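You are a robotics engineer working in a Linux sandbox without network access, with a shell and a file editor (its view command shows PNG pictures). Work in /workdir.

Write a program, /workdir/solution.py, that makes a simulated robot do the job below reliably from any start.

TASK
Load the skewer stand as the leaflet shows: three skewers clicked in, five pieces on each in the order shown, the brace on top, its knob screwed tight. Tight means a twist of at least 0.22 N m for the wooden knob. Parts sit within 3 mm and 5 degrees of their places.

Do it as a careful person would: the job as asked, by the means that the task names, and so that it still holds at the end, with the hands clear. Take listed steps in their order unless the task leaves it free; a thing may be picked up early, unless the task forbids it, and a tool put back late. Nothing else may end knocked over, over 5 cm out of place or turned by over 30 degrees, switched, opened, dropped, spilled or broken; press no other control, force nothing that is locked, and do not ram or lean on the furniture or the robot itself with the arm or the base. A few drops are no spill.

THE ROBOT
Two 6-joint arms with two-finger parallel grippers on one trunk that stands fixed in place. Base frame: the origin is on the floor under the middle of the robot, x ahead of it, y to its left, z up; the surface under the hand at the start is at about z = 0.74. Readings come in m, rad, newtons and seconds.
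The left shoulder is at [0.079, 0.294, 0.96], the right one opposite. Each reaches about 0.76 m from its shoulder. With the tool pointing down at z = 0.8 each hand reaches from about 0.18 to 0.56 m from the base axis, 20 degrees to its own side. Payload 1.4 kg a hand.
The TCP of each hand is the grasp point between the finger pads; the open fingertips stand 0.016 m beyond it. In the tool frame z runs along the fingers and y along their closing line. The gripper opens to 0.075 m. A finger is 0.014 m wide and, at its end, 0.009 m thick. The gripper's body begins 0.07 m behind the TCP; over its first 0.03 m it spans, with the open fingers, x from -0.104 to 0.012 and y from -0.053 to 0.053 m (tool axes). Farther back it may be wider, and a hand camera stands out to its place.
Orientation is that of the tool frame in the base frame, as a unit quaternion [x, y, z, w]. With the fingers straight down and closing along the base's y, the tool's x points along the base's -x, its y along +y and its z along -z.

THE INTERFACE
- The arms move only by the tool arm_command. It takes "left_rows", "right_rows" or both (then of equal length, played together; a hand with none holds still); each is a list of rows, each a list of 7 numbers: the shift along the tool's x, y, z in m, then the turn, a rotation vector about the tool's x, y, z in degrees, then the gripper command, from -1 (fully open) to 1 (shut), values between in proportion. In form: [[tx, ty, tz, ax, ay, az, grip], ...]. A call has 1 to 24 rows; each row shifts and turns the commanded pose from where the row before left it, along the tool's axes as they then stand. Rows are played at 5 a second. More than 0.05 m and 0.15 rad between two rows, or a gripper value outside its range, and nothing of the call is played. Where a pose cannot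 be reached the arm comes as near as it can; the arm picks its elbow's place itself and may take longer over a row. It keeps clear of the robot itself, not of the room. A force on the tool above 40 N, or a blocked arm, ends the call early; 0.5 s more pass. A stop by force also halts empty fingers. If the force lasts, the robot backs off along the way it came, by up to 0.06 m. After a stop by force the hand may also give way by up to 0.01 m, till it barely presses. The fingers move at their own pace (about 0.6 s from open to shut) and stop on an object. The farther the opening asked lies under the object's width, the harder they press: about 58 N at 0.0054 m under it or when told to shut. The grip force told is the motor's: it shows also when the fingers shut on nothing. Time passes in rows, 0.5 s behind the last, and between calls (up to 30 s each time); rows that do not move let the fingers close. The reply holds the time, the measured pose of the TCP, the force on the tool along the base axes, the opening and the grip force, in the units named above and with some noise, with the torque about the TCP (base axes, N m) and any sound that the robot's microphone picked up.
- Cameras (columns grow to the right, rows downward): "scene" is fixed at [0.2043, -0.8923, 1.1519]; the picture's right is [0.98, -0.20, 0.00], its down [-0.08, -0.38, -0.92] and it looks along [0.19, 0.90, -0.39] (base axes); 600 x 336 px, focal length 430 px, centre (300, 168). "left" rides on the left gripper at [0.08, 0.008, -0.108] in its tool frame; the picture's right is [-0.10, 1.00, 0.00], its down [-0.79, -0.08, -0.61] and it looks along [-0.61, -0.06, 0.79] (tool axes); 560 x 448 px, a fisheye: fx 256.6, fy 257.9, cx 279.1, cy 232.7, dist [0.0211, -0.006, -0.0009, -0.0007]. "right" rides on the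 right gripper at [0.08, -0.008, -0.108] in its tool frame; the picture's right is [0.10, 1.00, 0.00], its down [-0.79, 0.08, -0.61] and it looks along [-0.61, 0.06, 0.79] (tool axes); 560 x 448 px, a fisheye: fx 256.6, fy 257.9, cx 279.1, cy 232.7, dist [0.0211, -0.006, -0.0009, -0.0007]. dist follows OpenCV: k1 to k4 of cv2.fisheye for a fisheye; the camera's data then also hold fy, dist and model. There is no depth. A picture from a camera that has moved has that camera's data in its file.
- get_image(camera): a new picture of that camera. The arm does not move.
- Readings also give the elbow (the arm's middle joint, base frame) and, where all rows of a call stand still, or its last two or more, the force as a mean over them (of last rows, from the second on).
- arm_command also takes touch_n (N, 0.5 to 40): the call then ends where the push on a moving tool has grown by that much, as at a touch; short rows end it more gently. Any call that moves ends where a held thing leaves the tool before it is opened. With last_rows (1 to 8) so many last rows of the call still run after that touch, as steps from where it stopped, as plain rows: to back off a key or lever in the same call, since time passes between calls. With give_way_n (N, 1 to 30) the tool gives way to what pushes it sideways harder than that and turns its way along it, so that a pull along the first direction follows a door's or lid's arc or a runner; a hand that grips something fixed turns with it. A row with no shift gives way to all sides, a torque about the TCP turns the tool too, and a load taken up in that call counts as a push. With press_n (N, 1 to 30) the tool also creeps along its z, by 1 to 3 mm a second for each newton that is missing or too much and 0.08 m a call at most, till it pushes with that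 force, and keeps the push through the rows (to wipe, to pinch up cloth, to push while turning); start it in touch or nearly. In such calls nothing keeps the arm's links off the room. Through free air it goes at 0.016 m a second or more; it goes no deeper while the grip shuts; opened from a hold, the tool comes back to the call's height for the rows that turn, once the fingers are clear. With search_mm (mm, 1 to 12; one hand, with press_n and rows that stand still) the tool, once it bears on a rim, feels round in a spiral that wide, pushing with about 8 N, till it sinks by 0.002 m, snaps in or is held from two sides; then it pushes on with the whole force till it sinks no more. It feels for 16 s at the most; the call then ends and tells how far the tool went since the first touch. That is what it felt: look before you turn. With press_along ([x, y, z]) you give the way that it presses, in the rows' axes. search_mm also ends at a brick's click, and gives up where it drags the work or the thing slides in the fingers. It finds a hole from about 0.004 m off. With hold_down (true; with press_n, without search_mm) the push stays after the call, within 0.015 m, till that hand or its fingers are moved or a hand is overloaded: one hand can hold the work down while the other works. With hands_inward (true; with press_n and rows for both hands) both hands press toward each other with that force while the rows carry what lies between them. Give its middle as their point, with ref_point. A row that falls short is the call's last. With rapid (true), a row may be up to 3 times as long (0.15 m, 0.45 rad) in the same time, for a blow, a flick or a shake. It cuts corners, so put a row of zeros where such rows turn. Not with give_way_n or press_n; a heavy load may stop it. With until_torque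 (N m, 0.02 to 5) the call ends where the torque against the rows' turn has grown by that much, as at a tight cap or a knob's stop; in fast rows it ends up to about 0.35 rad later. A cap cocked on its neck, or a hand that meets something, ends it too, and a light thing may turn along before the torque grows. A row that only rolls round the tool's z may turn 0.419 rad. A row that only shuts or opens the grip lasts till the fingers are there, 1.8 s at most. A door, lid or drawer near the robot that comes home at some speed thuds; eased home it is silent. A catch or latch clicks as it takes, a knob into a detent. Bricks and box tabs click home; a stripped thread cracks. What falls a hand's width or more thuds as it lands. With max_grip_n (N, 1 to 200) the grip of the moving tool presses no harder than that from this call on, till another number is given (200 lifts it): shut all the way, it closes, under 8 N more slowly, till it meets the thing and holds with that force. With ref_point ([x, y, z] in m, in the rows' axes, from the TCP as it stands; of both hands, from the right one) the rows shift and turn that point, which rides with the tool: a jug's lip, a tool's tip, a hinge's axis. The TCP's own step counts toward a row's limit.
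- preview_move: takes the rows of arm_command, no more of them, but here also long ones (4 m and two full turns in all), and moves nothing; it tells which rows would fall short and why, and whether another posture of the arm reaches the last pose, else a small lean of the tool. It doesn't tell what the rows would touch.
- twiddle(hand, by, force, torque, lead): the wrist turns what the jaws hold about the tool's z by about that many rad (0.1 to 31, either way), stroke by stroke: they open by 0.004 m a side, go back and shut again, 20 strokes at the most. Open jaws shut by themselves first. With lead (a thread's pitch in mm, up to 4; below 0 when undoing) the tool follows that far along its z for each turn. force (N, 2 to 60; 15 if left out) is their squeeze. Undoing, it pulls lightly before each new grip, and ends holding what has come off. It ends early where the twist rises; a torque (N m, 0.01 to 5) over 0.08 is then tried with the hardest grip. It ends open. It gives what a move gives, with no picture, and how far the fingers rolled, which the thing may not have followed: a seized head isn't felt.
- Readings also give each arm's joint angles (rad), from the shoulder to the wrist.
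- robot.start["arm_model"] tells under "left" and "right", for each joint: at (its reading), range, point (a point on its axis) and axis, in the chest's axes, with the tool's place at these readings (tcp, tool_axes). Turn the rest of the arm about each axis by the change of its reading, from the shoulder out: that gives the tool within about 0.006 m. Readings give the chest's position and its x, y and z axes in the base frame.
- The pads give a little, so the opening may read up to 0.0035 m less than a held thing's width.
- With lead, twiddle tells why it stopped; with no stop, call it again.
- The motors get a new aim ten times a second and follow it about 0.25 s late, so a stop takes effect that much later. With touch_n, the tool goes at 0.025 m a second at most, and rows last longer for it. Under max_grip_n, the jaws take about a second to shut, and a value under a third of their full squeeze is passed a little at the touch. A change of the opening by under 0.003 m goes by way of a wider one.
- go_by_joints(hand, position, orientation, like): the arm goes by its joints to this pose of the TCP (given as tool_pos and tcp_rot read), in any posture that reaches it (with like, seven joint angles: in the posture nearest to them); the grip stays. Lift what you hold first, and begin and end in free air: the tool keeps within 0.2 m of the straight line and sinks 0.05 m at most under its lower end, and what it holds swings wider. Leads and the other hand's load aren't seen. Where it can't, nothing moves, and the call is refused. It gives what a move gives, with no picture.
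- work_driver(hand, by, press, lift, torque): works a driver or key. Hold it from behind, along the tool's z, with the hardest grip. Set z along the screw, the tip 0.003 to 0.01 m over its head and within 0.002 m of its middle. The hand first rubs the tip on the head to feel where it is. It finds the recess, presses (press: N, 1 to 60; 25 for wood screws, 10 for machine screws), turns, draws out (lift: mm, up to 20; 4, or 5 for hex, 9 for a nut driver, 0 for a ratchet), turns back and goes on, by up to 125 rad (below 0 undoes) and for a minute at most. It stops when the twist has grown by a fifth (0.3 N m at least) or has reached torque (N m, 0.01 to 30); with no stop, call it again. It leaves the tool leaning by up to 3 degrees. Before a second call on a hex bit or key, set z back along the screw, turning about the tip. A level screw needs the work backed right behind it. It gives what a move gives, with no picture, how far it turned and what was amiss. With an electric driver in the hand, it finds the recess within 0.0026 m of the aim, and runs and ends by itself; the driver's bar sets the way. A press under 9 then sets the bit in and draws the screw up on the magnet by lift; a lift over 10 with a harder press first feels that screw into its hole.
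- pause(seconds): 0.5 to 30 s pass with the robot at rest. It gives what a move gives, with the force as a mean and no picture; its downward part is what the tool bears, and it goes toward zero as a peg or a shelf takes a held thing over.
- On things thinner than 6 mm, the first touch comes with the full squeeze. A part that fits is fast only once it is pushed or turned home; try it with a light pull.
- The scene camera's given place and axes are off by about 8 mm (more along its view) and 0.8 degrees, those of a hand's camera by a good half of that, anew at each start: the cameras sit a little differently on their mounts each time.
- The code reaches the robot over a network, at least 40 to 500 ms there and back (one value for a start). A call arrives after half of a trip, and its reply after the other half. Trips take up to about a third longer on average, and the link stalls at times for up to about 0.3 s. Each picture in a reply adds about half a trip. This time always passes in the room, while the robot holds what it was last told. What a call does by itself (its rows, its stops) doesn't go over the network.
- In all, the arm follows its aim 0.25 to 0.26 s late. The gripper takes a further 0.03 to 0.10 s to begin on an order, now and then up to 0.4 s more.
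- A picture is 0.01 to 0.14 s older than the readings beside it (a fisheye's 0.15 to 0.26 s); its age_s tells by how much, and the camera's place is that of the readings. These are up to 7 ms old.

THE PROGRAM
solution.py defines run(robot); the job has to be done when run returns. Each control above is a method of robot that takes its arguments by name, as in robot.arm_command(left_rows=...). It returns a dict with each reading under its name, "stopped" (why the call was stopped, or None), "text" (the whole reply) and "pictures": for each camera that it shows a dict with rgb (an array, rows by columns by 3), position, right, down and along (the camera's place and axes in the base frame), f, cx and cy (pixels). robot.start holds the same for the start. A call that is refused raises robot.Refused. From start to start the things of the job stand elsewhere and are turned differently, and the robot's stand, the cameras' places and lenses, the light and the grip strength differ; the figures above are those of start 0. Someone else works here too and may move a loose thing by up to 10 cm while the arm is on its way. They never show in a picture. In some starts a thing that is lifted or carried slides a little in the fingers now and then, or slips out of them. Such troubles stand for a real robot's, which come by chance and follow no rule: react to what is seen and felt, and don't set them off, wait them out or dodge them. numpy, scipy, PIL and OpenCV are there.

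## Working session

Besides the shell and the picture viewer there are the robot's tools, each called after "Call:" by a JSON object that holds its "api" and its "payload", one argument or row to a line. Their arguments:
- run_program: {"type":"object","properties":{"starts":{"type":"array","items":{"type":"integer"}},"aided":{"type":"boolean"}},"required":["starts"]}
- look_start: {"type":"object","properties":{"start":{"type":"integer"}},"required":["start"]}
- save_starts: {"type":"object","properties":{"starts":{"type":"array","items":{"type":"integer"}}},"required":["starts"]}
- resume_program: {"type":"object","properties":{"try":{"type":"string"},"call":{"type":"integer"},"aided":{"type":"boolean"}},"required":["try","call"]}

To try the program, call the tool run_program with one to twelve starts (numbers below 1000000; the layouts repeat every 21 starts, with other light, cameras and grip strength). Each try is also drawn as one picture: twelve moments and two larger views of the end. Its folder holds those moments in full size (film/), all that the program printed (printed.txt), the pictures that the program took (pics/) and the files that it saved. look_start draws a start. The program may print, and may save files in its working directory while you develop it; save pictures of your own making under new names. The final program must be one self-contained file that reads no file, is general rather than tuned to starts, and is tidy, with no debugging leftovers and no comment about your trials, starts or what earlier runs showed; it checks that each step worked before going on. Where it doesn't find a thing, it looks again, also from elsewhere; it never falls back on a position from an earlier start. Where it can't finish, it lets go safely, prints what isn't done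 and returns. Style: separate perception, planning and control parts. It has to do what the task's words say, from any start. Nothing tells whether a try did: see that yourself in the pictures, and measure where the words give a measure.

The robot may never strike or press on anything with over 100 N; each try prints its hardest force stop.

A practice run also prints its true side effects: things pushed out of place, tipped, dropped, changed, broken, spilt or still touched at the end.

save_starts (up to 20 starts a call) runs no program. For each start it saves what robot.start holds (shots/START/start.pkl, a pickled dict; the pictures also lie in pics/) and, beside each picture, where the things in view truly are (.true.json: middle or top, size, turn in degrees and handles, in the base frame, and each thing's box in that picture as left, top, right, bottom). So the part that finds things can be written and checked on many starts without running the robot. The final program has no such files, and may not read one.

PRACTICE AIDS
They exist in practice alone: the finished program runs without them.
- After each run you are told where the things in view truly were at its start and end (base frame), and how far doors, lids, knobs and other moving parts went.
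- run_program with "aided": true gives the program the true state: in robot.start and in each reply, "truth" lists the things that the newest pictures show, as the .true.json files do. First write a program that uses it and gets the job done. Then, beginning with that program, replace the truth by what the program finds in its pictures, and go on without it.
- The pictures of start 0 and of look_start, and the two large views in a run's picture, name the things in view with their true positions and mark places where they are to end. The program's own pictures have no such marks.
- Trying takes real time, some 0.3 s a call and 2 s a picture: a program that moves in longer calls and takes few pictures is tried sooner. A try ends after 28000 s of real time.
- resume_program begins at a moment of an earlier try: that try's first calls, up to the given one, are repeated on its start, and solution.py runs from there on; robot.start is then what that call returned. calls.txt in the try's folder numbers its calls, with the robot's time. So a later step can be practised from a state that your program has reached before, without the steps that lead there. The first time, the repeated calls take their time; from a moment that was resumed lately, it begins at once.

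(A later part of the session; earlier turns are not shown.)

```bash
cd /workdir/dev; cat m7_job.py; cat t103.py
```

```text
# ======================================================================================
# The job
# ======================================================================================

# Hand, place, azimuth and tilt (degrees) of the poses from which the table is surveyed.
LOOKOUTS = [("left", 0.28, 0.26, 1.0, -10, 0), ("right", 0.30, -0.40, 0.99, 0, 0), ("right", 0.44, -0.34, 0.98, 20, 12),
            ("right", 0.42, -0.12, 0.99, 45, 15), ("right", 0.30, -0.17, 1.0, 15, 0), ("right", 0.27, -0.27, 0.90, 35, 10),
            ("right", 0.27, -0.42, 0.99, -15, 0), ("left", 0.46, 0.22, 0.98, -10, 15), ("left", 0.48, 0.20, 0.87, -30, 25),
            ("left", 0.31, 0.14, 0.87, -40, 12), ("left", 0.30, 0.10, 0.99, -40, 10), ("left", 0.40, 0.0, 0.99, -45, 22)]
# Changes of the joint angles by which further rounds see the table from elsewhere.
VARIATIONS = np.array([[0, 0, 0, 0, 0, 0], [0.12, -0.05, 0, -0.2, 0, 0.15], [-0.12, -0.1, -0.1, 0.1, 0, -0.15]])
PARKS = {"left": Pose([0.28, 0.36, 0.99], leaning(0.0, 0.0)), "right": Pose([0.27, -0.42, 0.99], leaning(-15 * DEG, 0.0))}

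# How a kind is handled: the grip force, how exactly it is aimed, how far aside it is tried next,
# the force that counts as a touch, and how far beyond its place it is pushed.
Handling = collections.namedtuple("Handling", "grip tolerance aside touch push")
HANDLING = {**{kind: Handling(25, 1.2 * MM, 3 * MM, 9, 0) for kind in PIECES},
            SKEWER: Handling(200, 0.8 * MM, 2.5 * MM, 15, 15 * MM),
            BRACE: Handling(200, 0.6 * MM, 1.2 * MM, 8, 5 * MM),
            KNOB: Handling(200, 0.6 * MM, 1.6 * MM, 8, 4 * MM)}
CLEARANCE = 7 * MM
PITCH = 1.25 * MM
TIGHT = 0.33
PATIENCE = 30
# What the fits raise when a picture shows nothing of what they expect.
MISREADINGS = (ValueError, IndexError, ArithmeticError, cv2.error)


class Setback(Exception):
    """A step that didn't work and has to be begun anew."""


class Surprise(Setback):
    """A setback after which the whole table has to be looked over again."""


class Job:
    def __init__(self, robot):
        readings = dict(robot.start)
        self.robot = robot  #DEV
        self.hands = {side: Hand(robot, side, readings) for side in ("left", "right")}
        self.kins = {side: hand.kin for side, hand in self.hands.items()}
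        self.lookouts = [(self.hands[side], self.kins[side].inverse(Pose(place, leaning(azimuth * DEG, tilt * DEG)))[0])
                         for side, *place, azimuth, tilt in LOOKOUTS]
        self.variations = itertools.cycle(VARIATIONS)
        self.scene, self.tight, self.knocks, self.blanks = None, False, 0, 0

    # ---- The steps in their order ----

    def work(self):
        self.survey()
        self.load_stand()

    def load_stand(self):
        tries = collections.Counter()
        while not self.tight:
            kind = self.scene.next_kind or KNOB
            tries[kind] += 1
            if tries[kind] > PATIENCE:
                raise Setback(f"no headway with the {kind.name}")
            if self.blanks > len(VARIATIONS):
                raise Setback(f"no {kind.name} is to be had")
            if self.knocks > 2:
                raise Setback("something unseen is in the way")
            try:
                self.advance()
            except Setback as setback:
                print(f"Setback with the {kind.name}: {setback}")
                self.recover(isinstance(setback, Surprise))
            except MISREADINGS as fault:
                import traceback; traceback.print_exc()  #DEV
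                print(f"Lost track of the {kind.name}: {fault}")
                self.recover(True)

    def advance(self):
        """Moves one thing, as a rule onto the stand; when all are there, tightens the knob."""
        scene, kind = self.scene, self.scene.next_kind
        hand = next((hand for hand in self.hands.values() if hand.load), None)
        transfer = homing(self.kins, {side: hand.kin for side, hand in self.hands.items() if not hand.load}, scene)
        if transfer:
            self.carry_stand(self.hands[transfer.side], transfer)
        elif hand:
            hand.retries += 1
            again = hand.load.kind is SKEWER and hand.retries % 3
            self.bring(hand, open_goals(scene, kind) if again else table_goals(scene, hand.load.kind))
        elif kind is None:
            self.tighten()
        else:
            transfer = next_transfer(self.kins, scene, kind)
            self.blanks = 0 if transfer else self.blanks + 1
            if transfer is None:
                raise Surprise("there is no way to take it" if scene.of_kind(kind) else "it isn't to be seen")
            print('[%d %.0fs]' % (self.robot.n, self.hands['left'].readings['clock']), transfer.thing.kind.name, transfer.side, transfer.thing.pose.p / MM, 'to', transfer.end.p / MM, 'cost %.2f' % transfer.cost, 'tilt %.0f hold %.0f' % (angle_between(transfer.grasp.axis, -UP) / DEG, np.arcsin(-transfer.hold.R[2, 0]) / DEG))  #DEV
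            self.pick(self.hands[transfer.side], transfer)
            self.bring(self.hands[transfer.side], [transfer.goal])

    def recover(self, look_round):
        """Gets the hands clear after a setback, and forgets a load that has gone."""
        for hand in self.hands.values():
            if hand.load and not hand.grips(hand.load.kind):
                hand.load, look_round = None, True
            for _ in range(6):
                if min(Obstacles(self.scene).arm_gaps(hand.kin, hand.q, hand.spheres())) < 0.01:
                    hand.line(hand.tool.shifted(0.025 * UP), touch_n=15)
        if look_round:
            self.search()

    def finish(self):
        """Puts down whatever is still held and takes the hands away."""
        for hand in [*self.hands.values()] * 3:
            with contextlib.suppress(Setback):
                if hand.load and hand.grips(hand.load.kind):
                    self.bring(hand, table_goals(self.scene, hand.load.kind))
            with contextlib.suppress(Setback):
                self.park(hand)

    def not_done(self):
        if self.scene is None:
            return ["everything"]
        lacking = [f"{self.scene.lacking(kind)} x {kind.name}" for kind in WANTED if self.scene.lacking(kind)]
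        return lacking + ["tightening the knob"] * (not self.tight)

    # ---- Looking ----

    def survey(self):
        """Looks the table over with both hands, and from that finds the cameras' and the arms' errors and the scene."""
        for rounds_left, variation in zip((2, 1, 0), VARIATIONS):
            views = []
            for hand, posture in self.lookouts:
                hand.kin.error = 0 * hand.kin.error
                hand.through([posture + variation / 3])
                views.append(hand.look())
            for hand in self.hands.values():
                own = [view for view in views if view.kin is hand.kin]
                hand.mount = fit_mount(own)
                for view in own:
                    view.remount(hand.mount)
            stand, boards, steady = calibrate(views)
            if len(boards) == len(BOARD_SIZES) and (steady or not rounds_left):
                self.scene = Scene(views, stand, boards)
                print('survey', self.robot.n, 'stand', stand.p / MM, {k.name: len(self.scene.of_kind(k)) for k in WANTED})  #DEV
                return
        raise Setback("the stand and the boards weren't found")

    def search(self):
        """Looks the table over again, each time from other places, and finds the stand and all loose things anew."""
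        views, variation = [], next(self.variations)
        for hand, posture in sorted(self.lookouts, key=lambda lookout: lookout[0].side):
            with contextlib.suppress(Setback):
                hand.opening = hand.opening if hand.load else hand.WIDEST
                self.travel(hand, self.clear_posture(hand, posture + variation))
                self.robot.tag = 'search'  #DEV
                views.append(hand.past_the_load(hand.look()))
        if views:
            self.scene.renew(views)
        print('search', self.robot.n, len(views), {k.name: len(self.scene.of_kind(k)) for k in WANTED})  #DEV

    def clear_posture(self, hand, posture):
        """The posture, or one a little higher at which the hand is well clear of everything."""
        postures, room = hand.kin.readings_for(hand.kin.true_pose(posture).shifted(np.outer([0, 0.03, 0.06], UP)))
        clear = (room > 0.03) & (np.min(Obstacles(self.scene).arm_gaps(hand.kin, postures, hand.spheres()), 0) > 0.025)
        if not clear.any():
            raise Setback("there is no room to look from there")
        return postures[clear.argmax()]

    def see_stand(self, hand, view):
        stand = self.scene.stand_in(hand.past_the_load(view))
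        if stand is None:
            raise Surprise("the stand doesn't show as it should")
        return stand

    def see_load(self, hand, view):
        """Updates how the load sits in the jaws."""
        self.check(hand)
        fit = fit_in_hand(self.scene.past_the_post(view, hand.foot) if hand.load.kind is SKEWER else view, hand.load)
        print('    in hand', (view.tool.inverse().point(fit.pose.p) - hand.load.taken.p) / MM, fit.x[3:] / DEG, 'agree %.2f' % fit.agreement)  #DEV
        if fit.agreement > (0.5 if hand.load.kind is SKEWER else 0.25):
            hand.load.pose = view.tool.inverse() @ fit.pose

    # ---- Moving ----

    def check(self, hand, stopped=None):
        if hand.load and not hand.grips(hand.load.kind):
            raise Surprise("it slipped out of the jaws")
        if stopped and "passed its limit" in stopped:
            self.knocks += 1
            raise Surprise(stopped)
        if stopped:
            raise (Surprise if stopped == LEANT else Setback)(stopped)

    def move(self, hand, posture):
        for margin in (0.028, 0.016, 0.008):
            way = route(hand.kin, hand.q, posture, Obstacles(self.scene), hand.spheres(), margin)
            if way is not None:
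                return self.check(hand, hand.through(way, 1.5 * margin))
        raise Setback("no free way")

    def park(self, hand):
        if norm(hand.tool.p - PARKS[hand.side].p) > 0.03:
            self.move(hand, hand.kin.readings_for(PARKS[hand.side])[0])

    def travel(self, hand, posture):
        """Moves a hand through free air, with the other one out of the way."""
        for other in self.hands.values():
            if other is not hand:
                self.park(other)
        self.move(hand, posture)

    # ---- Taking ----

    def pick(self, hand, transfer):
        scene, thing, kind = self.scene, transfer.thing, transfer.thing.kind
        thing.pose = kind.like(thing.pose, transfer.grasp @ transfer.hold.inverse())
        hold = thing.pose.inverse() @ transfer.grasp
        hand.opening = kind.opening
        scene.tried.append(transfer.grasp)
        self.travel(hand, hand.kin.readings_for(backed_off(transfer.grasp, HOVER))[0])
        self.robot.tag = 'hover ' + kind.name  #DEV
        view = hand.look()
        scene.update(view)
        seen = thing in scene.loose and scene.examine(view, thing)
        if thing not in scene.loose:
            raise Setback("it isn't where it was")
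        grasp = thing.pose @ hold
        moved = norm(grasp.p - transfer.grasp.p) > 0.015 or angle_between(grasp.axis, transfer.grasp.axis) > 15 * DEG
        if moved or np.isinf(grasping(hand.kin, Obstacles(scene, [thing]), kind, grasp[None], -LEAST)[0]):
            raise Setback("it lies otherwise than it seemed")
        seen = self.reach(hand, Thing(kind, seen), hold)
        held = hand.tool.inverse() @ seen
        hand.jaws(0, max_grip_n=HANDLING[kind].grip)
        print('    gap %.1f' % (hand.gap / MM), 'held', (held.p - hold.inverse().p) / MM)  #DEV
        if not hand.grips(kind):
            hand.jaws(kind.opening)
            hand.line(backed_off(hand.tool, HOVER))
            raise Setback("the jaws missed it")
        hand.load, hand.retries = Load(kind, squared(kind, held, hand.gap), bumped=not thing.in_holder), 0
        scene.loose.remove(thing)
        self.check(hand, hand.line(hand.tool.shifted(LIFT * UP)))

    def reach(self, hand, thing, hold):
        """Brings the open jaws round a thing, and returns its pose as seen from there.

        If they are stopped, it tries once more with their wide side farther from the table.
        """
        for hold in (hold, hold @ Pose([3 * MM, 0, 0])):
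            grasp = thing.pose @ hold
            self.check(hand, hand.line(backed_off(grasp, 0.022)))
            hand.centre(grasp)
            hand.close_in(grasp)
            landed = hand.read("contact_force")[2] > 4
            slack = np.array([6, 6, 12] if thing.fallen else [4, 6, 9 if landed and thing.kind in PIECES else 6]) * MM
            self.robot.tag = 'at ' + thing.kind.name  #DEV
            thing = Thing(thing.kind, self.scene.between_jaws(hand.look(), thing))
            grasp = thing.pose @ hold
            print('    short', hand.short_of(grasp) / MM, hand.read('contact_force'))  #DEV
            if thing.kind in PIECES and abs(hand.short_of(grasp)).max() < 2.5 * MM:
                return thing.pose
            if hand.short_of(grasp)[2] < slack[2] + 3 * MM:
                hand.centre(grasp)
                if abs(hand.short_of(grasp)[2]) > 3 * MM and not (landed and thing.fallen):
                    hand.close_in(grasp)
                    hand.centre(grasp)
                if np.all(abs(hand.short_of(grasp)) < slack):
                    return thing.pose
        hand.line(backed_off(hand.tool, HOVER))
        raise Setback("the jaws don't get round it")

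    def carry_stand(self, hand, transfer):
        """Lifts the stand by its stud and sets it down at the transfer's end."""
        print('[%d] carry stand' % self.robot.n, hand.side, self.scene.stand.p / MM, 'to', transfer.end.p / MM, 'turn %.0f' % (turn_vector(transfer.end.R @ self.scene.stand.R.T)[2] / DEG), 'cost %.2f' % transfer.cost, 'tilt %.0f' % (angle_between(transfer.grasp.axis, -UP) / DEG))  #DEV
        hand.opening = STUD.opening
        self.scene.tried.append(transfer.grasp)
        self.travel(hand, hand.kin.readings_for(backed_off(transfer.grasp, HOVER))[0])
        self.robot.tag = 'hover stud'  #DEV
        stand = self.see_stand(hand, hand.look())
        hand.line(stand @ transfer.hold, touch_n=12)
        hand.centre(stand @ transfer.hold)
        hand.jaws(0, max_grip_n=200)
        print('    gap %.1f' % (hand.gap / MM), 'err', (hand.tool.p - (stand @ transfer.hold).p) / MM, hand.read('contact_force'))  #DEV
        if hand.grips(STUD):
            carry = transfer.end @ self.scene.stand.inverse()
            first, last = hand.tool, carry @ hand.tool
            for stop in (first.shifted(LIFT * UP), last.shifted(LIFT * UP), last):
                hand.line(stop, touching=True)
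                print('    carried', (hand.tool.p - stop.p) / MM, hand.read('contact_force'), 'gap %.1f' % (hand.gap / MM))  #DEV
            self.scene = self.scene.with_stand_at(transfer.end)
        hand.jaws(STUD.opening)
        hand.line(backed_off(hand.tool, 0.04))
        self.search()

    # ---- Placing ----

    def bring(self, hand, goals):
        """Takes the load to the best of the goals and leaves it there."""
        kind, obstacles, hold = hand.load.kind, Obstacles(self.scene), hand.load.pose.inverse()
        for least in (LEAST, -2 * LEAST):
            options = [(*(column[0] for column in placing(hand.kin, obstacles, kind, hold[None], goal, least)), goal)
                       for goal in goals]
            first, last, cost, goal = min(options, key=lambda option: option[2], default=(None, None, np.inf, None))
            if np.isfinite(cost):
                break
        else:
            raise Setback("it can't be put there as it is held")
        self.travel(hand, hand.kin.readings_for(first @ hold)[0])
        if goal.seat is None:
            self.set_down(hand, last)
        else:
            self.fit_on(hand, goal, (last.p - (self.scene.stand @ goal.seat).p)[2])

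    def let_go(self, hand):
        kind, hand.load = hand.load.kind, None
        hand.jaws(kind.opening)
        self.check(hand, hand.line(backed_off(hand.tool, 0.04)))

    def set_down(self, hand, pose):
        kind = hand.load.kind
        self.robot.tag = 'set down ' + kind.name  #DEV
        self.see_load(hand, hand.look())
        for _ in range(2):
            if (hand.tool @ hand.load.pose).p[2] > pose.p[2] + 4 * MM:
                hand.line(pose.shifted(-3 * MM * UP) @ hand.load.pose.inverse(), touching=True, touch_n=8)
        self.check(hand)
        print('    set down', ((hand.tool @ hand.load.pose).p - pose.p) / MM)  #DEV
        self.scene.loose.append(Thing(kind, rested(kind, pose)))
        self.let_go(hand)

    def align(self, hand, goal, aside):
        """Sets the load's foot over its mate, or by aside (away from the camera, to its right) beside it; returns that place."""
        kind = hand.load.kind
        tolerance = HANDLING[kind].tolerance
        for _ in range(5):
            self.robot.tag = 'over ' + kind.name  #DEV
            view = hand.look()
            self.see_load(hand, view)
            if kind not in PIECES and hand.load.askew:
                hand.load = Load(kind, hand.load.pose, bumped=True)
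                raise Setback("it sits askew in the jaws")
            seat = self.see_stand(hand, view) @ goal.seat
            ahead = unit((hand.foot - view.pose.p) * [1, 1, 0])
            mouth = seat.point((goal.mouth - goal.seat.p[2]) * UP) + aside @ [ahead, np.cross(ahead, UP)]
            pose, miss = hand.tool @ hand.load.pose, mouth - hand.foot_at(hand.dipped(mouth[2]))
            yaw = bearing(seat.R[:, 0]) if kind is BRACE else None
            print('    miss', miss[:2] / MM, 'height %.1f lean %.1f' % ((hand.foot - mouth)[2] / MM, angle_between(pose.axis, UP) / DEG))  #DEV
            lean = angle_between(pose.axis, UP) > (5 if kind in PIECES else 3) * DEG
            if lean or hand.foot[2] - mouth[2] > 16 * MM or norm(miss[:2]) > 7 * MM:
                if hand.foot[2] < mouth[2] + 2 * MM:
                    hand.line(hand.tool.shifted((mouth[2] + CLEARANCE - hand.foot[2]) * UP))
                R = turn_onto(pose.axis, UP) @ pose.R
                R = R if yaw is None else about(2, wrap(yaw - bearing(R[:, 0]), kind.symmetry)) @ R
                self.check(hand, hand.line(Pose(mouth + CLEARANCE * UP - kind.foot, R) @ hand.load.pose.inverse()))
                hand.aim_at(mouth, 2 * tolerance, yaw)
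            else:
                hand.aim_at(mouth, tolerance, yaw)
                if norm(miss[:2]) < 4 * tolerance:
                    break
        return mouth

    def fit_on(self, hand, goal, rise):
        """Puts the load on its mate, lets go of it at rise above its seat, and sees that it is there."""
        scene, kind = self.scene, hand.load.kind
        depth = goal.mouth - goal.seat.p[2] - kind.foot[2] - rise
        for aside in np.array([(0, 0), (0, 0), (1, 0), (-1, 0), (0, 1), (0, -1), (2, 0), (-2, 0)]) * HANDLING[kind].aside:
            mouth = self.align(hand, goal, aside)
            entered = self.enter(hand, mouth, depth)
            self.check(hand)
            if entered:
                break
            hand.load = Load(kind, hand.load.pose, bumped=True)
            hand.relax()
            hand.line(hand.tool.shifted((mouth[2] + CLEARANCE + 3 * MM - hand.foot[2]) * UP))
        else:
            raise Setback("it doesn't go on")
        thing = Thing(kind, goal.seat.shifted(rise * UP * (kind is KNOB)))
        scene.fitted.append(thing)
        hand.heard = ""
        self.let_go(hand)
        self.robot.tag = 'done ' + kind.name  #DEV
        if "pop" in hand.heard or not scene.shows(hand.look(), thing):
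            scene.fitted.remove(thing)
            if not kind.skin:
                scene.loose.append(Thing(kind, scene.stand @ thing.pose))
            raise Surprise("it didn't stay in its place")

    def enter(self, hand, mouth, depth):
        """Lowers the load onto its mate; returns whether it went on. Friction in the arm may feign a touch."""
        kind, handling = hand.load.kind, HANDLING[hand.load.kind]
        hand.heard = ""
        hand.dip(mouth[2] - 6 * MM, touching=True)
        print('    dipped %.1f' % ((mouth[2] - hand.foot[2]) / MM), 'off', (hand.foot - mouth)[:2] / MM, 'F', hand.read('contact_force'))  #DEV
        if kind is KNOB:
            return self.start_thread(hand, mouth)
        if kind is SKEWER and hand.foot[2] > mouth[2] and hand.read("contact_force")[2] > 3.5:
            return False
        reached = -np.inf
        for _ in range(4):
            before, force = reached, handling.touch * (1.7 if reached > 7 * MM else 1)
            reached = hand.lower(mouth, depth + handling.push, force)
            if self.is_home(hand, reached - depth) or reached < before + 1.5 * MM:
                break
        threaded = kind in PIECES and reached > kind.height + 4 * MM
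        return (threaded or self.is_home(hand, reached - depth)) and norm((hand.foot - mouth)[:2]) < 0.01

    @staticmethod
    def is_home(hand, beyond):
        if hand.load.kind is SKEWER:
            return "snap" in hand.heard or "click" in hand.heard
        return beyond > (-8 * MM if hand.load.kind in PIECES else -3.5 * MM)

    def start_thread(self, hand, mouth):
        """Turns the knob under a light push; returns whether it has sunk onto the stud."""
        before, tool = hand.foot[2], hand.tool.shifted(mouth - (LEAD_IN + 3 * MM) * UP - hand.foot)
        hand.spin(tool, mouth, -110 * DEG, touching=True)
        after = hand.foot[2]
        print('    thread: below mouth %.1f then %.1f' % ((mouth[2] - before) / MM, (mouth[2] - after) / MM), hand.read('contact_force'))  #DEV
        if mouth[2] - after > (3 * MM if before - after > 3.5 * MM else 4.5 * MM):
            return True
        hand.relax()
        stopped = hand.line(hand.tool.shifted(0.012 * UP), touching=True)
        print('    pulled %.1f' % ((hand.foot[2] - after) / MM), hand.read('contact_force'))  #DEV
        if hand.foot[2] - after < 4.5 * MM and not stopped:
            hand.line(hand.tool.shifted(-MM * UP), touching=True)
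            return True
        hand.spin(hand.tool, mouth, 110 * DEG)
        return False

    # ---- Tightening ----

    def tighten(self):
        """Screws the knob down stroke by stroke, and measures the twist that it bears."""
        scene, knob = self.scene, self.scene.fitted[-1]
        planned = (scene.stand @ knob.pose).p
        stroke = best_stroke(self.kins, scene, planned)
        if stroke is None:
            raise Setback("no hand can turn it")
        hand, first, angle = self.hands[stroke[0]], *stroke[1:]
        hand.opening = KNOB.opening
        self.travel(hand, hand.kin.readings_for(first.shifted(0.02 * UP))[0])
        self.robot.tag = 'tighten'  #DEV
        view = hand.look()
        centre = (self.see_stand(hand, view) @ knob.pose).p
        first = first.shifted(centre - planned)
        print('[%d] tighten' % self.robot.n, hand.side, 'angle %.2f tilt %.0f' % (angle, angle_between(first.axis, -UP) / DEG), centre / MM)  #DEV
        self.check(hand, hand.line(first))
        for _ in range(int(44 / angle) + 1):
            hand.jaws(0, max_grip_n=200)
            if not hand.grips(KNOB):
                scene.fitted.remove(knob)
                break
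            sink = np.clip(knob.pose.p[2] + KNOB.foot[2] - BRACE_TOP, 0, PITCH * angle / (2 * np.pi))
            stopped = hand.spin(first, centre, -angle, sink, touching=True, until_torque=0.3)
            print('    stroke', (hand.tool.p - TABLE * UP) / MM, 'F', hand.read('contact_force'), 'M', hand.read('moment'))  #DEV
            first, knob.pose = first.shifted(-sink * UP), knob.pose.shifted(-sink * UP)
            self.tight = bool(stopped) and hand.wind_up(centre, TIGHT) > TIGHT
            if self.tight:
                hand.spin(hand.tool, centre, 0.005)
                break
            hand.jaws(KNOB.opening)
            back = (bearing(first.R[:, 1]) - bearing(hand.tool.R[:, 1]) + 0.3) % (2 * np.pi) - 0.3
            hand.spin(Pose(centre, about(2, -back)) @ first.shifted(-centre), centre, back, stride=0.04)
        hand.jaws(KNOB.opening)
        hand.line(hand.tool.shifted(0.025 * UP))
        self.robot.tag = 'tight'  #DEV
        hand.look()  #DEV
        if not self.tight:
            raise (Surprise if scene.lacking(KNOB) else Setback)("it doesn't get tight")


def run(robot):
    job = Job(robot)
    try:
        job.work()
    except (Setback, robot.Refused, *MISREADINGS) as trouble:
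        import traceback; traceback.print_exc()  #DEV
        print(f"Giving up: {trouble}")
    if job.scene:
        job.finish()
    print("Not done: " + ", ".join(job.not_done()) if job.not_done() else "The stand is loaded and its knob is tight.")
from off import *
import time,sys
def show(tr):
    if tr is None: print('  None');return
    print('  ',tr.thing.kind.name,tr.side,tr.thing.pose.p/MM,'to',tr.end.p/MM,'endtilt %.0f'%(angle_between(tr.end.axis,UP)/DEG),'cost %.2f'%tr.cost,'tilt %.0f az %.0f hold %.0f'%(angle_between(tr.grasp.axis,-UP)/DEG,bearing(tr.grasp.axis)/DEG,np.arcsin(-tr.hold.R[2,0])/DEG))
if __name__=='__main__':
  for run,s,calls in eval(sys.argv[1]):
    log=load(run,s)
    for call in calls:
        job=offline(log,call);S=job.scene;S.tried=[]
        t0=time.time();print(run,s,call,[(t.pose.p/MM,round(t.pose.axis[2],2)) for t in S.of_kind(S.next_kind)]);show(next_transfer(job.kins,S,S.next_kind));print('   %.1fs'%(time.time()-t0))
```

```bash
cd /workdir/dev; cat m4_things.py
```

```text
# ======================================================================================
# Perception: the things on the table
# ======================================================================================

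TABLE = 0.74
BOARD = 10 * MM

SOCKETS = 64 * MM * heading(np.array([180, 60, -60]) * DEG)
SOCKET_TOP = 26.5 * MM
COLLAR_TOP = 30.5 * MM
SKEWER_LENGTH = 147 * MM
MIDWAY = 64 * MM
SHOULDER_TOP = 155.5 * MM
BRACE_TOP = 169.5 * MM
STUD_TOP = 182 * MM
THREAD = 7.5 * MM
TRAY = 5 * MM
RIM = 18.4 * MM
RIM_PARTS = [Part("dark", lathe((107.8, 18.4), (99, 0), corners=120), 17.4 * MM)]
SOCKET_PARTS = [Part("brass", lathe((10.8, 5), (10.8, 26.4)) + at, 12 * MM) for at in SOCKETS]
POST_PARTS = [Part(None, lathe((4.9, 20), (4.9, 154.5)), 30 * MM), Part(None, lathe((10.1, 154.5), (10.1, 155.4))),
              Part(None, lathe((3.65, 155.4), (3.65, 181.9)))]
SHAFT = lathe((2.95, 0), (2.95, 136.6), (0.4, 146.8), corners=16)
PEG = Pose([-0.045, 0, 0.026])
HOLDER = Pose([0.1025, 0, 0.02])
HOLDER_SIZE = (34, 164)
TABLE_SIZE = (620, 1200)
BOARD_SIZES = {"white": (319.6, 209.7), "wood": (269.5, 189.7)}


def on_table(xy, yaw=0.0, height=0.0):
    return Pose([xy[0], xy[1], TABLE + height], about(2, yaw))


def board_parts(name):
    return [Part(name, slab(*BOARD_SIZES[name], 12, (0, 0), (0, 10)), 9 * MM)]


def facing(view, pose):
    """The cosine of the angle between a thing's axis and the way to the camera."""
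    return unit(view.pose.p - pose.p) @ pose.axis


def spins(period):
    """Turns about a thing's axis that leave it looking the same; a period of 0 stands for a round thing."""
    return Pose(np.zeros(3), about(2, np.arange(0, 2 * np.pi - 0.01, period or 15 * DEG)))


class Kind:
    """A sort of loose thing, in its own frame with z along its axis.

    parts give its outline and holes what shows besides from close by, pucks (x, y, z, radius, half height)
    enclose it, width is what the jaws span, tips the heights at which the fingertips may end (the best first), symmetry
    the turn after which it looks the same (0 if round), and skin the ranges of hue and chroma by which it is known.
    It can be gripped alike in each of the attitudes in sides, at the cost in skews.
    """

    def __init__(self, name, parts, pucks, width, tips, symmetry=0, skin=None, holes=()):
        self.name, self.parts, self.holes, self.symmetry, self.skin = name, parts, list(holes), symmetry * DEG, skin
        self.pucks, self.width, self.tips = np.array(pucks, float) * MM, width * MM, np.array(tips) * MM
        self.body = np.vstack([part.body for part in parts])
        self.height = np.ptp(self.body[:, 2])
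        self.foot = (self.pucks[:, 2] - self.pucks[:, 4]).min() * UP
        self.opening = self.width + 14 * MM
        self.twins = self.sides = spins(self.symmetry)
        self.skews = 0.0

    def matches(self, view, pixels):
        """Whether the patch that the pixels span has this kind's skin."""
        hue, chroma = view.skin(pixels)
        return self.skin[0] < hue < self.skin[1] and self.skin[2] < chroma < self.skin[3]

    def close_up(self, view, pose):
        """The parts that show from close by."""
        return self.parts + self.holes

    def like(self, pose, other):
        """Of the poses in which the thing looks the same as in pose, the one turned most like other."""
        twins = pose @ self.twins
        twin = twins[np.sum(twins.R * other.R, (1, 2)).argmax()]
        return twin if self.symmetry else Pose(twin.p, turn_onto(other.axis, twin.axis) @ other.R)


class Piece(Kind):
    """A piece of food: round or square with rounded edges, a hole along its axis, and alike at both ends."""

    def __init__(self, name, material, width, height, corner, edge, skin):
        rounding = [(edge, -height / 2), (0.3 * edge, 0.3 * edge - height / 2), (0, edge - height / 2)]
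        body = slab(width, width, corner, *rounding, *[(inset, -z) for inset, z in rounding])
        super().__init__(name, [Part(material, body)], [(0, 0, 0, norm(body[:, :2]).max() / MM, height / 2)], width,
                         [z - height / 2 for z in (3.5, 8, 12) if height - z > 6.5], 90 * (corner < width / 2), skin)
        self.twins, self.sides = (Pose(np.zeros(3), np.vstack([R, about(0, np.pi) @ R])) for R in (self.twins.R, spins(0).R))
        spans = np.ptp(self.sides.inverse().points(body)[..., 1], axis=-1)
        self.skews = 3 * ramp(spans - self.width, 0.5 * MM, 6.5 * MM)
        self.opening = max(self.opening, spans.max() + 10 * MM)

    def close_up(self, view, pose):
        hole = Part(None, lathe((4.5, np.sign(facing(view, pose)) * self.height / 2 / MM)))
        return self.parts + [hole] * int(abs(facing(view, pose)) > 0.3)


class Skewer(Kind):
    """From its tip's side a skewer shows the top of its collar; from elsewhere the collar's edge and the foot as well."""

    PROFILE = [Part(None, lathe((10.2, -4), (10.2, 0))), Part(None, lathe((1.5, -19.5), (2.95, -17), (2.95, -4), corners=16)),
               Part(None, SHAFT, 3 * MM)]

    def close_up(self, view, pose):
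        return self.parts if facing(view, pose) > 0.4 else self.PROFILE


ONION = Piece("onion", "onion", 34.7, 18, 17.35, 1.3, (-48, -15, 0.2, 1.5))
PIECES = [ONION,
          Piece("pork", "meat", 30.5, 27, 7.8, 2.0, (8, 28, 0.2, 0.44)),
          Piece("pickle", "pickle", 29.0, 19, 14.5, 1.4, (86, 115, 0.45, 1.5)),
          Piece("sausage", "meat", 30.8, 23, 15.4, 1.2, (10, 30, 0.44, 1.2)),
          Piece("pineapple", "pineapple", 30.7, 20, 6.4, 2.2, (72, 85, 0.55, 1.5))]
SKEWER = Skewer("skewer", [Part("steel", lathe((10.3, -0.6))), Part(None, SHAFT, 8 * MM)],
                [(0, 0, -2, 9.5, 2), (0, 0, -12, 5, 5)] + [(0, 0, z, 3, 5) for z in range(5, 143, 10)], 5.8,
                (90, 100, 115, 60, 40, 22))
BRACE_ARM = slab(44, 12.7, 0.1, (0, 5.1)) + [0.035, 0, 0]
BRACE = Kind("brace", [Part("steel", lathe((15.1, 14.2)))]
             + [Part("steel", BRACE_ARM @ about(2, bearing(at)).T) for at in SOCKETS]
             + [Part("steel", lathe((10.25, 5.9)) + at) for at in SOCKETS],
             [(0, 0, 7, 15, 7)] + [(*at[:2] * f / MM, 3, 9.8, 3) for at in SOCKETS for f in (0.4, 0.7, 1)],
             29, (6.5,), 120,
             holes=[Part(None, lathe((4.7, 14.21)))] + [Part(None, lathe((4.3, 5.91)) + at) for at in SOCKETS])
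KNOB = Kind("knob", [Part("knob", lathe((10.4, -12.3), (17.6, -6.4), (17.6, 4.3), (16.2, 6.4))),
                     Part(None, lathe((10.4, -27), (10.4, -12.3)))],
            [(0, 0, -1, 17.6, 7.4), (0, 0, -17.5, 10.4, 9.5)], 35, (-6,), 0, (32, 44, 0.4, 0.9))
STUD = Kind("stud", POST_PARTS[2:], [(0, 0, 169, 3.65, 13)], 7.3, (159, 171.5))
# The tilts (degrees) at which things rest on their sides; the knob does so with its nut down or up.
SIDE_RESTS = {**{kind: (90,) for kind in PIECES}, KNOB: (70, 100), SKEWER: (93,)}
WANTED = {SKEWER: 3, **{kind: 3 for kind in PIECES}, BRACE: 1, KNOB: 1}


class Thing:
    def __init__(self, kind, pose):
        self.kind, self.pose = kind, pose

    @property
    def in_holder(self):
        """Whether it is a skewer that stands in a hole."""
        return self.kind is SKEWER and self.pose.axis[2] > 0.98

    @property
    def fallen(self):
        return self.kind is SKEWER and not self.in_holder


class Load(Thing):
    """A thing in the jaws: its pose in the tool frame, that pose as it was taken, and whether it has bumped since."""

    def __init__(self, kind, pose, bumped=False):
        super().__init__(kind, pose)
        self.taken, self.bumped = pose, bumped

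    @property
    def askew(self):
        """Whether its axis has slid out past the fingertips or, for a skewer or the knob, has pivoted."""
        pivoted = self.kind in (SKEWER, KNOB) and angle_between(self.pose.axis, self.taken.axis) > 10 * DEG
        return pivoted or self.pose.point(self.pose.inverse().point(ANCHOR) * UP)[0] > 6.5 * MM


def guess_stand(view):
    """A rough pose of the stand, from brass sockets on a dark tray."""
    spots = []
    for blob in view.blobs("brass"):
        spot = view.on_level(blob.mean(0), TABLE + 0.018)
        around = spot + 0.03 * heading(np.arange(12) * np.pi / 6)
        if 0.2 < spot[0] < 0.7 and abs(spot[1]) < 0.45 and view.at("dark", around).mean() > 0.6:
            spots.append(spot)
    disc = lathe((35, 18), (90, 18), corners=18)
    best, least = None, 0.75
    for a, b in itertools.permutations(spots, 2):
        if abs(norm(b - a) - norm(SOCKETS[1] - SOCKETS[0])) < 0.025:
            yaw = bearing(b - a) - bearing(SOCKETS[1] - SOCKETS[0])
            middle = (a + b) / 2 - about(2, yaw) @ (SOCKETS[0] + SOCKETS[1]) / 2
            pose = on_table(middle, wrap(yaw, 120 * DEG))
            points = pose.points(disc)
            score = view.at("dark", points)[view.sees(points)].sum() / max(view.sees(points).sum(), 20)
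            if score > least:
                best, least = pose, score
    return best


def fit_from_afar(view, parts, pose, doubt, reaches):
    """A fixed thing in a picture whose own pose is uncertain by doubt (shift, turn)."""
    relative = view.pose.inverse() @ pose
    return Fit([view], parts, lambda x: view.pose.nudged(-x) @ relative, np.repeat(doubt, 3), reaches)


def sharpness(view, at):
    """The weight of a view for places on the table: the nearer and the more from above, the greater."""
    sight = at - view.pose.p
    return (sight[..., 2] / norm(sight) ** 2) ** 4


def plan_view(views, material, height, step):
    """A map of the table: grid points at a height, and how much they look like the material."""
    flat = np.mgrid[0.13:0.88:step, -0.70:0.66:step].transpose(1, 2, 0)
    grid = np.dstack([flat, np.full(flat.shape[:2], TABLE + height)])
    total, weights = 0.0, 1e-9
    for view in views:
        uv = view.project(grid)
        weight = (sample(view.free, uv) > 0.99) * sharpness(view, grid)
        total, weights = total + sample(view.colour(material), uv) * weight, weights + weight
    return grid, (total / weights).astype(np.float32)


def best_match(grid, plan, pattern, radius, yaws):
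    """Where a pattern (a function of x and y: 1 on the material, -1 off it) suits a map best, and how well."""
    step = grid[1, 0, 0] - grid[0, 0, 0]
    count = int(radius / step)
    offsets = np.mgrid[-count:count + 1, -count:count + 1].transpose(1, 2, 0) * step
    best = (-np.inf, None)
    for yaw in yaws:
        wanted = pattern(*np.moveaxis(offsets @ about(2, yaw)[:2, :2], 2, 0))
        kernel = (wanted > 0) / np.sum(wanted > 0) - (wanted < 0) / np.sum(wanted < 0)
        score = cv2.filter2D(plan, -1, kernel.astype(np.float32), borderType=cv2.BORDER_CONSTANT)
        at = np.unravel_index(score.argmax(), score.shape)
        if score[at] > best[0]:
            best = (score[at], Pose(grid[at], about(2, yaw)))
    return best


def find_rectangle(views, material, height, size, step, yaws):
    """How well a rectangle of the material (size in mm) shows at a height, and its pose."""
    half = np.array(size) * MM / 2

    def pattern(x, y):
        outside = np.maximum(abs(x) - half[0], abs(y) - half[1])
        return -np.sign(outside) * (abs(outside) < 0.03)

    return best_match(*plan_view(views, material, height, step), pattern, norm(half + 0.03), yaws)


def outside_of(pose, size, at):
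    """How far points lie outside a rectangle (size in mm), seen from above."""
    return (abs(((at - pose.p) @ pose.R)[..., :2]) - np.array(size) * MM / 2).max(-1)


def find_board(views, name):
    score, pose = find_rectangle(views, name, BOARD, BOARD_SIZES[name], 0.004, np.arange(-90, 90, 3) * DEG)
    fit = fit_pose(views, board_parts(name), pose.shifted(-BOARD * UP), (0.01, 1e-5, 1e-5, 3 * DEG), (8, 4))
    return fit.pose if score > 0.4 else None


def find_leaflet(views, stand):
    """The middle of the leaflet's foot, the edge of the paper beyond the stand."""
    grid, plan = plan_view(views, "white", 0.0, 0.004)
    ahead = grid - stand.p
    plan *= (abs(ahead[..., 0] - 0.24) < 0.14) & (abs(ahead[..., 1]) < 0.4)
    return best_match(grid, plan, lambda x, y: np.sign(x) * (abs(x) < 0.016) * (abs(y) < 0.21), 0.22,
                      np.arange(-30, 31, 2) * DEG)[1]


def find_brace(views, table):
    def pattern(x, y):
        along, across = (np.stack([x, y], -1) @ axes[:, :2].T / 0.064 for axes in (SOCKETS, np.cross(UP, SOCKETS)))
        outside = np.hypot(along - np.clip(along, 0, 0.066), across).min(-1) - 0.006
        return (outside < 0) * 1.0 - ((outside > 0.006) & (outside < 0.02))

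    plans = [plan_view(views, "steel", height, 0.003) for height in (0.011, 0.031)]
    guesses = [best_match(grid, plan * (outside_of(table, TABLE_SIZE, grid) < 0), pattern, 0.095, np.arange(0, 120, 5) * DEG)[1]
               for grid, plan in plans]
    fit = max((fit_pose(views, BRACE.parts, guess.shifted(-0.005 * UP), (0.005, 0.006, 6 * DEG, 5 * DEG), (7, 4, 3, 2))
               for guess in guesses), key=lambda fit: fit.support)
    return [Thing(BRACE, fit.pose)] if fit.agreement > 0.45 else []


def share_of(views, material, points):
    """How much each point shows the material in the views that see it, the near ones counting most."""
    total, weights = 0.0, 0.5
    for view in views:
        uv = view.project(points)
        weight = (sample(view.free, uv) > 0.99) * np.minimum(0.3 / norm(points - view.pose.p), 1) ** 4
        total, weights = total + weight * sample(view.colour(material), uv), weights + weight
    return total / weights


def brassiness(views, pose):
    """How much brass shows where the collar of a skewer at pose would hide its socket."""
    return share_of(views, "brass", pose.points(0.6 * SKEWER.parts[0].body)).mean()


def find_standing(views, places):
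    """The skewers whose collars show at any of the places."""
    fits = [fit_pose(views, SKEWER.parts[:1], place, (0.003, 1e-5, 1e-5, 1e-5), (4, 2)) for place in places]
    return [Thing(SKEWER, fit.pose) for fit in fits if fit.agreement > 0.15 and brassiness(views, fit.pose) < 0.12]


def steel_lines(views, table):
    """(share, middle, direction) of lines as long as a skewer: each streak in a view, at the heights that suit the others."""
    heights, lines = TABLE + np.r_[3:42:3, 42:170:8] * MM, []
    pairs = np.array([pair for pair in itertools.product(heights, heights) if min(pair) < TABLE + 0.06])
    for view in views:
        grid, plan = plan_view([view], "streak", 0.01, 0.002)
        mask = (plan > 0.5) & (outside_of(table, TABLE_SIZE, grid) < 0)
        segments = cv2.HoughLinesP(mask.astype(np.uint8), 1, DEG, 35, minLineLength=35, maxLineGap=4)
        for j, i, n, m in np.reshape([] if segments is None else segments, (-1, 4)):
            ends = view.on_level(view.project(grid[[i, m], [j, n]]), pairs)
            a, b = ends[share_of(views, "streak", np.linspace(ends[:, 0], ends[:, 1], 12)).mean(0).argmax()]
            run = (a + b) / 2 + np.outer(np.arange(-50, 51) * 0.003, unit(b - a))
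            shares = np.convolve(share_of(views, "streak", run), np.full(53, 1 / 53), "same")
< truncated lines 306-679 >
... def brace_on_peg(self):
        return any(norm(thing.pose.p - (self.boards["wood"] @ PEG).p) < 0.015 for thing in self.of_kind(BRACE))

    def over_edge(self, at, names=tuple(BOARD_SIZES)):
        """How far a point lies outside the nearest board, seen from above."""
        return np.min([outside_of(self.boards[name], BOARD_SIZES[name], at) for name in names], 0)

    def off_table(self, at):
        return outside_of(self.table, TABLE_SIZE, at)

    def by_edge(self, at):
        """Whether a thing near at has a board's edge, the tray's rim or a socket to lean on."""
        from_rim = norm((at - self.stand.p)[:2]) - 0.104
        return min(abs(self.over_edge(at)), abs(from_rim), norm((at - self.stand.points(SOCKETS))[:, :2]).min() - 0.01) < 0.022

    def levels(self, at):
        """The heights of the surfaces on which a thing near at may rest, the lowest first."""
        if self.in_tray(at):
            return [TABLE + TRAY]
        return [TABLE] * int(self.over_edge(at) > -0.012) + [TABLE + BOARD] * int(self.over_edge(at) < 0.008)

    def settled(self, pose):
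        """The pose with a slight tilt taken out: what doesn't lean clearly, or has no edge to lean on, lies flat."""
        upright, limit = np.sign(pose.axis[2]) * UP, (9 if self.by_edge(pose.p) else 16) * DEG
        flat = Pose(pose.p, turn_onto(pose.axis, upright) @ pose.R)
        return flat if angle_between(pose.axis, upright) < limit else pose

    def grounded(self, kind, pose):
        """The pose moved onto what is below if it is nearly there, for an arm's errors make things seem too high or low."""
        gap = min((pose.points(kind.body)[:, 2].min() - level for level in self.levels(pose.p)), key=abs)
        return pose.shifted(-gap * UP) if kind.skin and abs(gap) < 0.011 else pose

    def bedded(self, pose):
        """How a skewer near pose comes to rest on the table, the boards and the tray; as it is if something else props it."""
        z, radii = np.r_[-17, -2, 5:140:4, 146] * MM, np.r_[3, 10.2, [3] * 34, 0.5] * MM
        points = pose.points(np.outer(z, UP))
        distance = norm((points - self.stand.p)[:, :2])
        floor = np.select([distance < 0.103, distance < 0.109, self.over_edge(points) < 0], [TRAY, RIM, BOARD], 0.0)
        slopes = np.linspace(-0.3, 0.3, 121)[:, None]
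        lines = slopes * z + (TABLE + floor + radii - slopes * z).max(1, keepdims=True)
        points[:, 2], measured = lines[lines[:, z.searchsorted(48 * MM)].argmin()], points[:, 2].copy()
        axis = unit(points[-1] - points[0])
        return along(points[0] + (MIDWAY - z[0]) * axis, axis) if abs(points[:, 2] - measured).max() < 8 * MM else pose

    def stand_parts(self):
        """The outline of the stand as it now is."""
        parts = RIM_PARTS + POST_PARTS
        for socket, at in enumerate(SOCKETS):
            count, collar = len(self.on_socket(socket)), at + COLLAR_TOP * UP
            shaft = Part(None, SHAFT + collar, self.stack_top(socket) + 6 * MM)
            bare = Part("steel", SKEWER.parts[0].body + collar)
            parts = parts + ([SOCKET_PARTS[socket]], [shaft, bare], [shaft])[min(count, 2)]
        if not self.lacking(BRACE):
            parts = [part for part in parts if part is not POST_PARTS[2]] + [Part(None, lathe((3.65, 170), (3.65, 181.9)))]
            parts += [Part(part.material, part.body + SHOULDER_TOP * UP) for part in BRACE.parts]
        return parts

    def stand_in(self, view):
        """The stand's pose as one view has it, or None if it isn't where it was."""
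        fit = fit_pose([self.past_the_stacks(view)], self.stand_parts(), self.stand,
                       (4 * MM, 3 * MM, 0.25 * DEG, 0.25 * DEG), (8, 4, 2, 2))
        print('    stand', fit.x[:3] / MM, fit.x[3:] / DEG, 'agree %.2f' % fit.agreement)  #DEV
        return fit.pose if fit.agreement > 0.35 else None

    def past_the_stacks(self, view):
        """The view without the pieces on the skewers."""
        return view.without([(self.stand @ thing.pose).points(1.1 * thing.kind.body)
                             for thing in self.fitted if thing.kind in PIECES])

    def past_the_post(self, view, at):
        """The view without the stand's post, if at lies behind that."""
        behind = (view.pose.p - at)[:2] @ (self.stand.p - at)[:2] > 0
        return view.without([self.stand.points(part.body * [1.25, 1.25, 1]) for part in POST_PARTS] if behind else [])

    def past_the_stand(self, view):
        """The view without the stand's post, its sockets and what it carries."""
        bodies = [part.body for part in POST_PARTS + SOCKET_PARTS]
        bodies += [thing.pose.points(1.15 * part.body) for thing in self.fitted for part in thing.kind.parts]
        return view.without([self.stand.points(body) for body in bodies])

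    def past_the_others(self, view, at):
        """The view without the stand, the pieces that lie nearer than at, and a board or the holder that at lies behind."""
        sight = at - view.pose.p
        bodies = [other.pose.points(1.15 * other.kind.body) for other in self.loose
                  if other.kind.skin and norm(other.pose.p - view.pose.p) < norm(sight) - 0.01 and norm(other.pose.p - at) > 0.015]
        ahead = at - unit(sight) * (0.015 + 0.01 / max(abs(unit(sight)[2]), 0.2))
        for name, pose in self.boards.items():
            if self.over_edge(at, [name]) > 0.012 and self.over_edge(ahead, [name]) < 0:
                near = pose.inverse().point(at)
                bodies.append(pose.points(np.clip(board_parts(name)[0].body, near - 0.06, near + 0.06)))
        holder = self.boards["wood"] @ HOLDER
        beyond, eye = holder.inverse().points([at, view.pose.p])[:, 0]
        if beyond * eye < 0 and outside_of(holder, HOLDER_SIZE, at) > 0:
            bodies.append(holder.points(slab(*HOLDER_SIZE, 1, (0, -10), (0, 11))))
        return self.past_the_stand(view).without(bodies)

    def renew(self, views):
        """Finds everything anew, from views that cover the table."""
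        self.follow_stand(views)
        masked = [self.past_the_stacks(view) for view in views]
        self.stand, boards = register(masked, Landmark(self.stand_parts(), self.stand, (0.01, 1e-5, 1e-5, DEG)))
        self.boards.update(boards)
        for view, registered in zip(views, masked):
            view.pose = registered.pose
        self.take_stock(views)

    def follow_stand(self, views):
        """Finds the stand again, wherever it has been moved to."""
        def pattern(x, y):
            return np.sign(0.105 - np.hypot(x, y)) * (np.hypot(x, y) < 0.125)

        middle = best_match(*plan_view(views, "dark", 0.012, 0.004), pattern, 0.13, [0.0])[1].p
        guesses = [on_table(middle, bearing(self.stand.R[:, 0]) + yaw * DEG) for yaw in range(-48, 61, 12)]
        fits = [fit_pose(views, self.stand_parts(), guess, (0.008, 1e-5, 1e-5, 5 * DEG), (8, 4, 2))
                for guess in [self.stand, *guesses]]
        best = max(fits, key=lambda fit: fit.support * (1 + 0.1 * (fit is fits[0])))
        print('    follow stand', (best.pose.p - self.stand.p) / MM, [round(fit.agreement, 2) for fit in fits])  #DEV
        if best.agreement > 0.3:
            self.stand = best.pose

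    def take_stock(self, views):
        """Finds all the loose things anew, and any piece or knob that has come to rest in its place on the stand."""
        for stack in map(self.on_socket, range(len(SOCKETS))):
            if len(stack) == 1 and brassiness(views, self.stand @ stack[0].pose) > 0.25:
                self.fitted.remove(stack[0])
        kind, known = self.next_kind, [thing for thing in self.loose if thing.kind is not SKEWER]
        if kind and kind.skin:
            seated = [Pose(at + THREAD * UP * (kind is KNOB)) for at in self.seats(kind)]
            self.fitted += [Thing(kind, pose) for pose in seated if colour_share(views, Thing(kind, self.stand @ pose)) > 0.5]
        self.loose = self.find_skewers(views) if kind is SKEWER else []
        views = [self.past_the_stand(view) for view in views]
        if self.lacking(BRACE):
            self.loose += find_brace(views, self.table)
        for kinds in (PIECES, [KNOB]):
            self.look_for(views, kinds)
        for thing in known:
            if len(self.of_kind(thing.kind)) < self.lacking(thing.kind) and self._vacant(thing.kind, thing.pose.p):
                self.loose.append(thing)

    def find_skewers(self, views):
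        """The loose skewers: in the holder, not clicked in their sockets, or fallen."""
        places = [self.boards["wood"] @ HOLDER @ Pose([0, y, 0.0145]) for y in (-0.055, 0, 0.055)]
        skewers = find_standing(views, places + [self.stand @ Pose(at + 3 * MM * UP) for at in self.seats(SKEWER)])
        if len(skewers) < self.lacking(SKEWER):
            fallen = find_fallen([self.past_the_stand(view) for view in views], self.table, skewers)
            skewers += [Thing(SKEWER, self.bedded(thing.pose)) for thing in fallen]
        return skewers

    def look_for(self, views, kinds):
        """Adds the pieces or the knob that the views show where none is known."""
        finds = []
        for kind, at, shown in gather(views, [kind for kind in kinds if self.lacking(kind)], self.stand):
            paper = self.leaflet.inverse().point(at)
            if (paper[0] < 0.005 or abs(paper[1]) > 0.22) and self.off_table(at) < 0.005 and self._vacant(kind, at):
                shown = [self.past_the_others(view, at) for view in shown[:5]]
                score, pose = resting_poses(shown, kind, at, self.levels(at), self.by_edge(at))[0]
                finds.append((score + 0.1 * len(shown[:4]), score, Thing(kind, self.settled(pose))))
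        for attested, score, thing in sorted(finds, key=lambda find: -find[0]):
            surplus = len(self.of_kind(thing.kind)) >= self.lacking(thing.kind)
            if (score > 0.9 if surplus else attested > 0.8) and self._vacant(thing.kind, thing.pose.p):
                self.loose.append(thing)
                print('    new', thing.kind.name, thing.pose.p / MM, 'tilt %.0f score %.2f %.0f' % (angle_between(thing.pose.axis, UP) / DEG, score, (attested - score) * 10))  #DEV

    def _vacant(self, kind, at):
        return all(norm((thing.pose.p - at)[:2]) > (0.032 if kind is KNOB else 0.022)
                   for thing in self.loose if thing.kind.skin or thing.kind is kind)

    def update(self, view):
        """Drops the things that a view shows to be gone, and adds those that it shows anew."""
        for thing in [thing for thing in self.loose if thing.kind.skin and norm(thing.pose.p - view.pose.p) < 0.33]:
            if not colourless(view, thing) and colour_share([self.past_the_others(view, thing.pose.p)], thing) < 0.1:
                print('    gone', thing.kind.name, thing.pose.p / MM)  #DEV
                self.loose.remove(thing)
        self.look_for([self.past_the_stand(view)], PIECES + [KNOB])

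    def examine(self, view, thing):
        """Refits a loose thing from close by, unless it is hidden, and drops it if it isn't there or is something else.

        Returns its pose as this view has it.
        """
        kind, view = thing.kind, self.past_the_others(view, thing.pose.p)
        if colourless(view, thing) or kind.skin and view.sees(thing.pose.points(kind.parts[0].body)).mean() < 0.4:
            return thing.pose
        if thing.fallen:
            clarity, thing.pose = recentre(view, thing.pose)
            if clarity < 1:
                self.loose.remove(thing)
            return thing.pose
        spread = (5, 5, 2, 1, 1, 1) if thing.in_holder else (5, 5, 2, 4, 4, 5)
        starts = [thing.pose]
        if kind.skin:
            rays = [unit(at - view.pose.p) for _, at in spot(view, [kind])]
            spots = [view.pose.p + (thing.pose.p - view.pose.p) @ ray * ray for ray in rays]
            at = min((at for at in spots if norm(at - thing.pose.p) < 0.02), key=lambda at: norm(at - thing.pose.p),
                     default=thing.pose.p)
            resting = resting_poses([view], kind, at, self.levels(at), self.by_edge(at))
            starts += [Pose(at, thing.pose.R), *(kind.like(pose, thing.pose) for _, pose in resting)]
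        fits = [refit(view, kind, start, spread) for start in starts]
        print('    ways', ['%.0f: %.2f' % (angle_between(fit.pose.axis, UP) / DEG, fit.agreement) for fit in fits])  #DEV

        def merit(fit):
            unpropped = 0.5 < abs(fit.pose.axis[2]) < 0.96 and not self.by_edge(fit.pose.p)
            return fit.merit + 0.07 * (fit in fits[:2]) + 0.15 * (hole_evidence([view], kind, fit.pose) - unpropped)

        fit = max(fits, key=merit)
        was = thing.pose  #DEV
        seen = fit.pose if kind is BRACE else self.settled(fit.pose)
        thing.pose = self.grounded(kind, seen)
        print('    examine', (thing.pose.p - was.p) / MM, 'tilt %.0f agree %.2f' % (angle_between(fit.pose.axis, UP) / DEG, fit.agreement))  #DEV
        outline = silhouette(view, fit.pose, 0.85 * kind.body)[1]
        looks = [piece for piece in PIECES if kind in PIECES and self.lacking(piece) and piece.matches(view, outline)]
        if fit.agreement < 0.3 or looks and kind not in looks:
            print('    looks', [k.name for k in looks], view.skin(outline))  #DEV
            self.loose.remove(thing)
            self.loose += [Thing(other, thing.pose) for other in looks if other is not kind]
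        return seen

    def between_jaws(self, view, thing):
        """The pose of a thing that the open jaws stand round, as a view has it if it shows it well."""
        view = self.past_the_others(view, thing.pose.p)
        if thing.fallen:
            clarity, pose = recentre(view, thing.pose)
            return pose if clarity > 2 else thing.pose
        spread = (2, 2, 1, 1, 1, 1) if thing.in_holder else (2.5, 2.5, 2.5, 1.5, 1.5, 3)
        fit = max((refit(view, thing.kind, thing.pose, spread, roughly=roughly) for roughly in (False, True)),
                  key=lambda fit: fit.merit)
        print('    at', fit.x[:3] / MM, fit.x[3:] / DEG, 'agree %.2f' % fit.agreement)  #DEV
        return fit.pose if fit.agreement > 0.4 else thing.pose

    def shows(self, view, thing):
        """Whether a view bears out that a thing is in its place on the stand."""
        stand = self.stand_in(view) or self.stand
        pose = stand @ thing.pose
        if thing.kind.skin:
            behind = thing.kind in PIECES and (view.pose.p - pose.p)[:2] @ (stand.p - pose.p)[:2] > 0
            post = [stand.points(part.body) for part in POST_PARTS] if behind else []
            share = colour_share([view.without(post)], Thing(thing.kind, pose))
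            print('    shows', share)  #DEV
            return not share < 0.2
        fit = refit(view, thing.kind, pose, (1, 1, 2, 2, 2, 2))
        print('    shows', fit.x[:3] / MM, fit.x[3:] / DEG, 'agree %.2f' % fit.agreement)  #DEV
        return fit.agreement > 0.25
```

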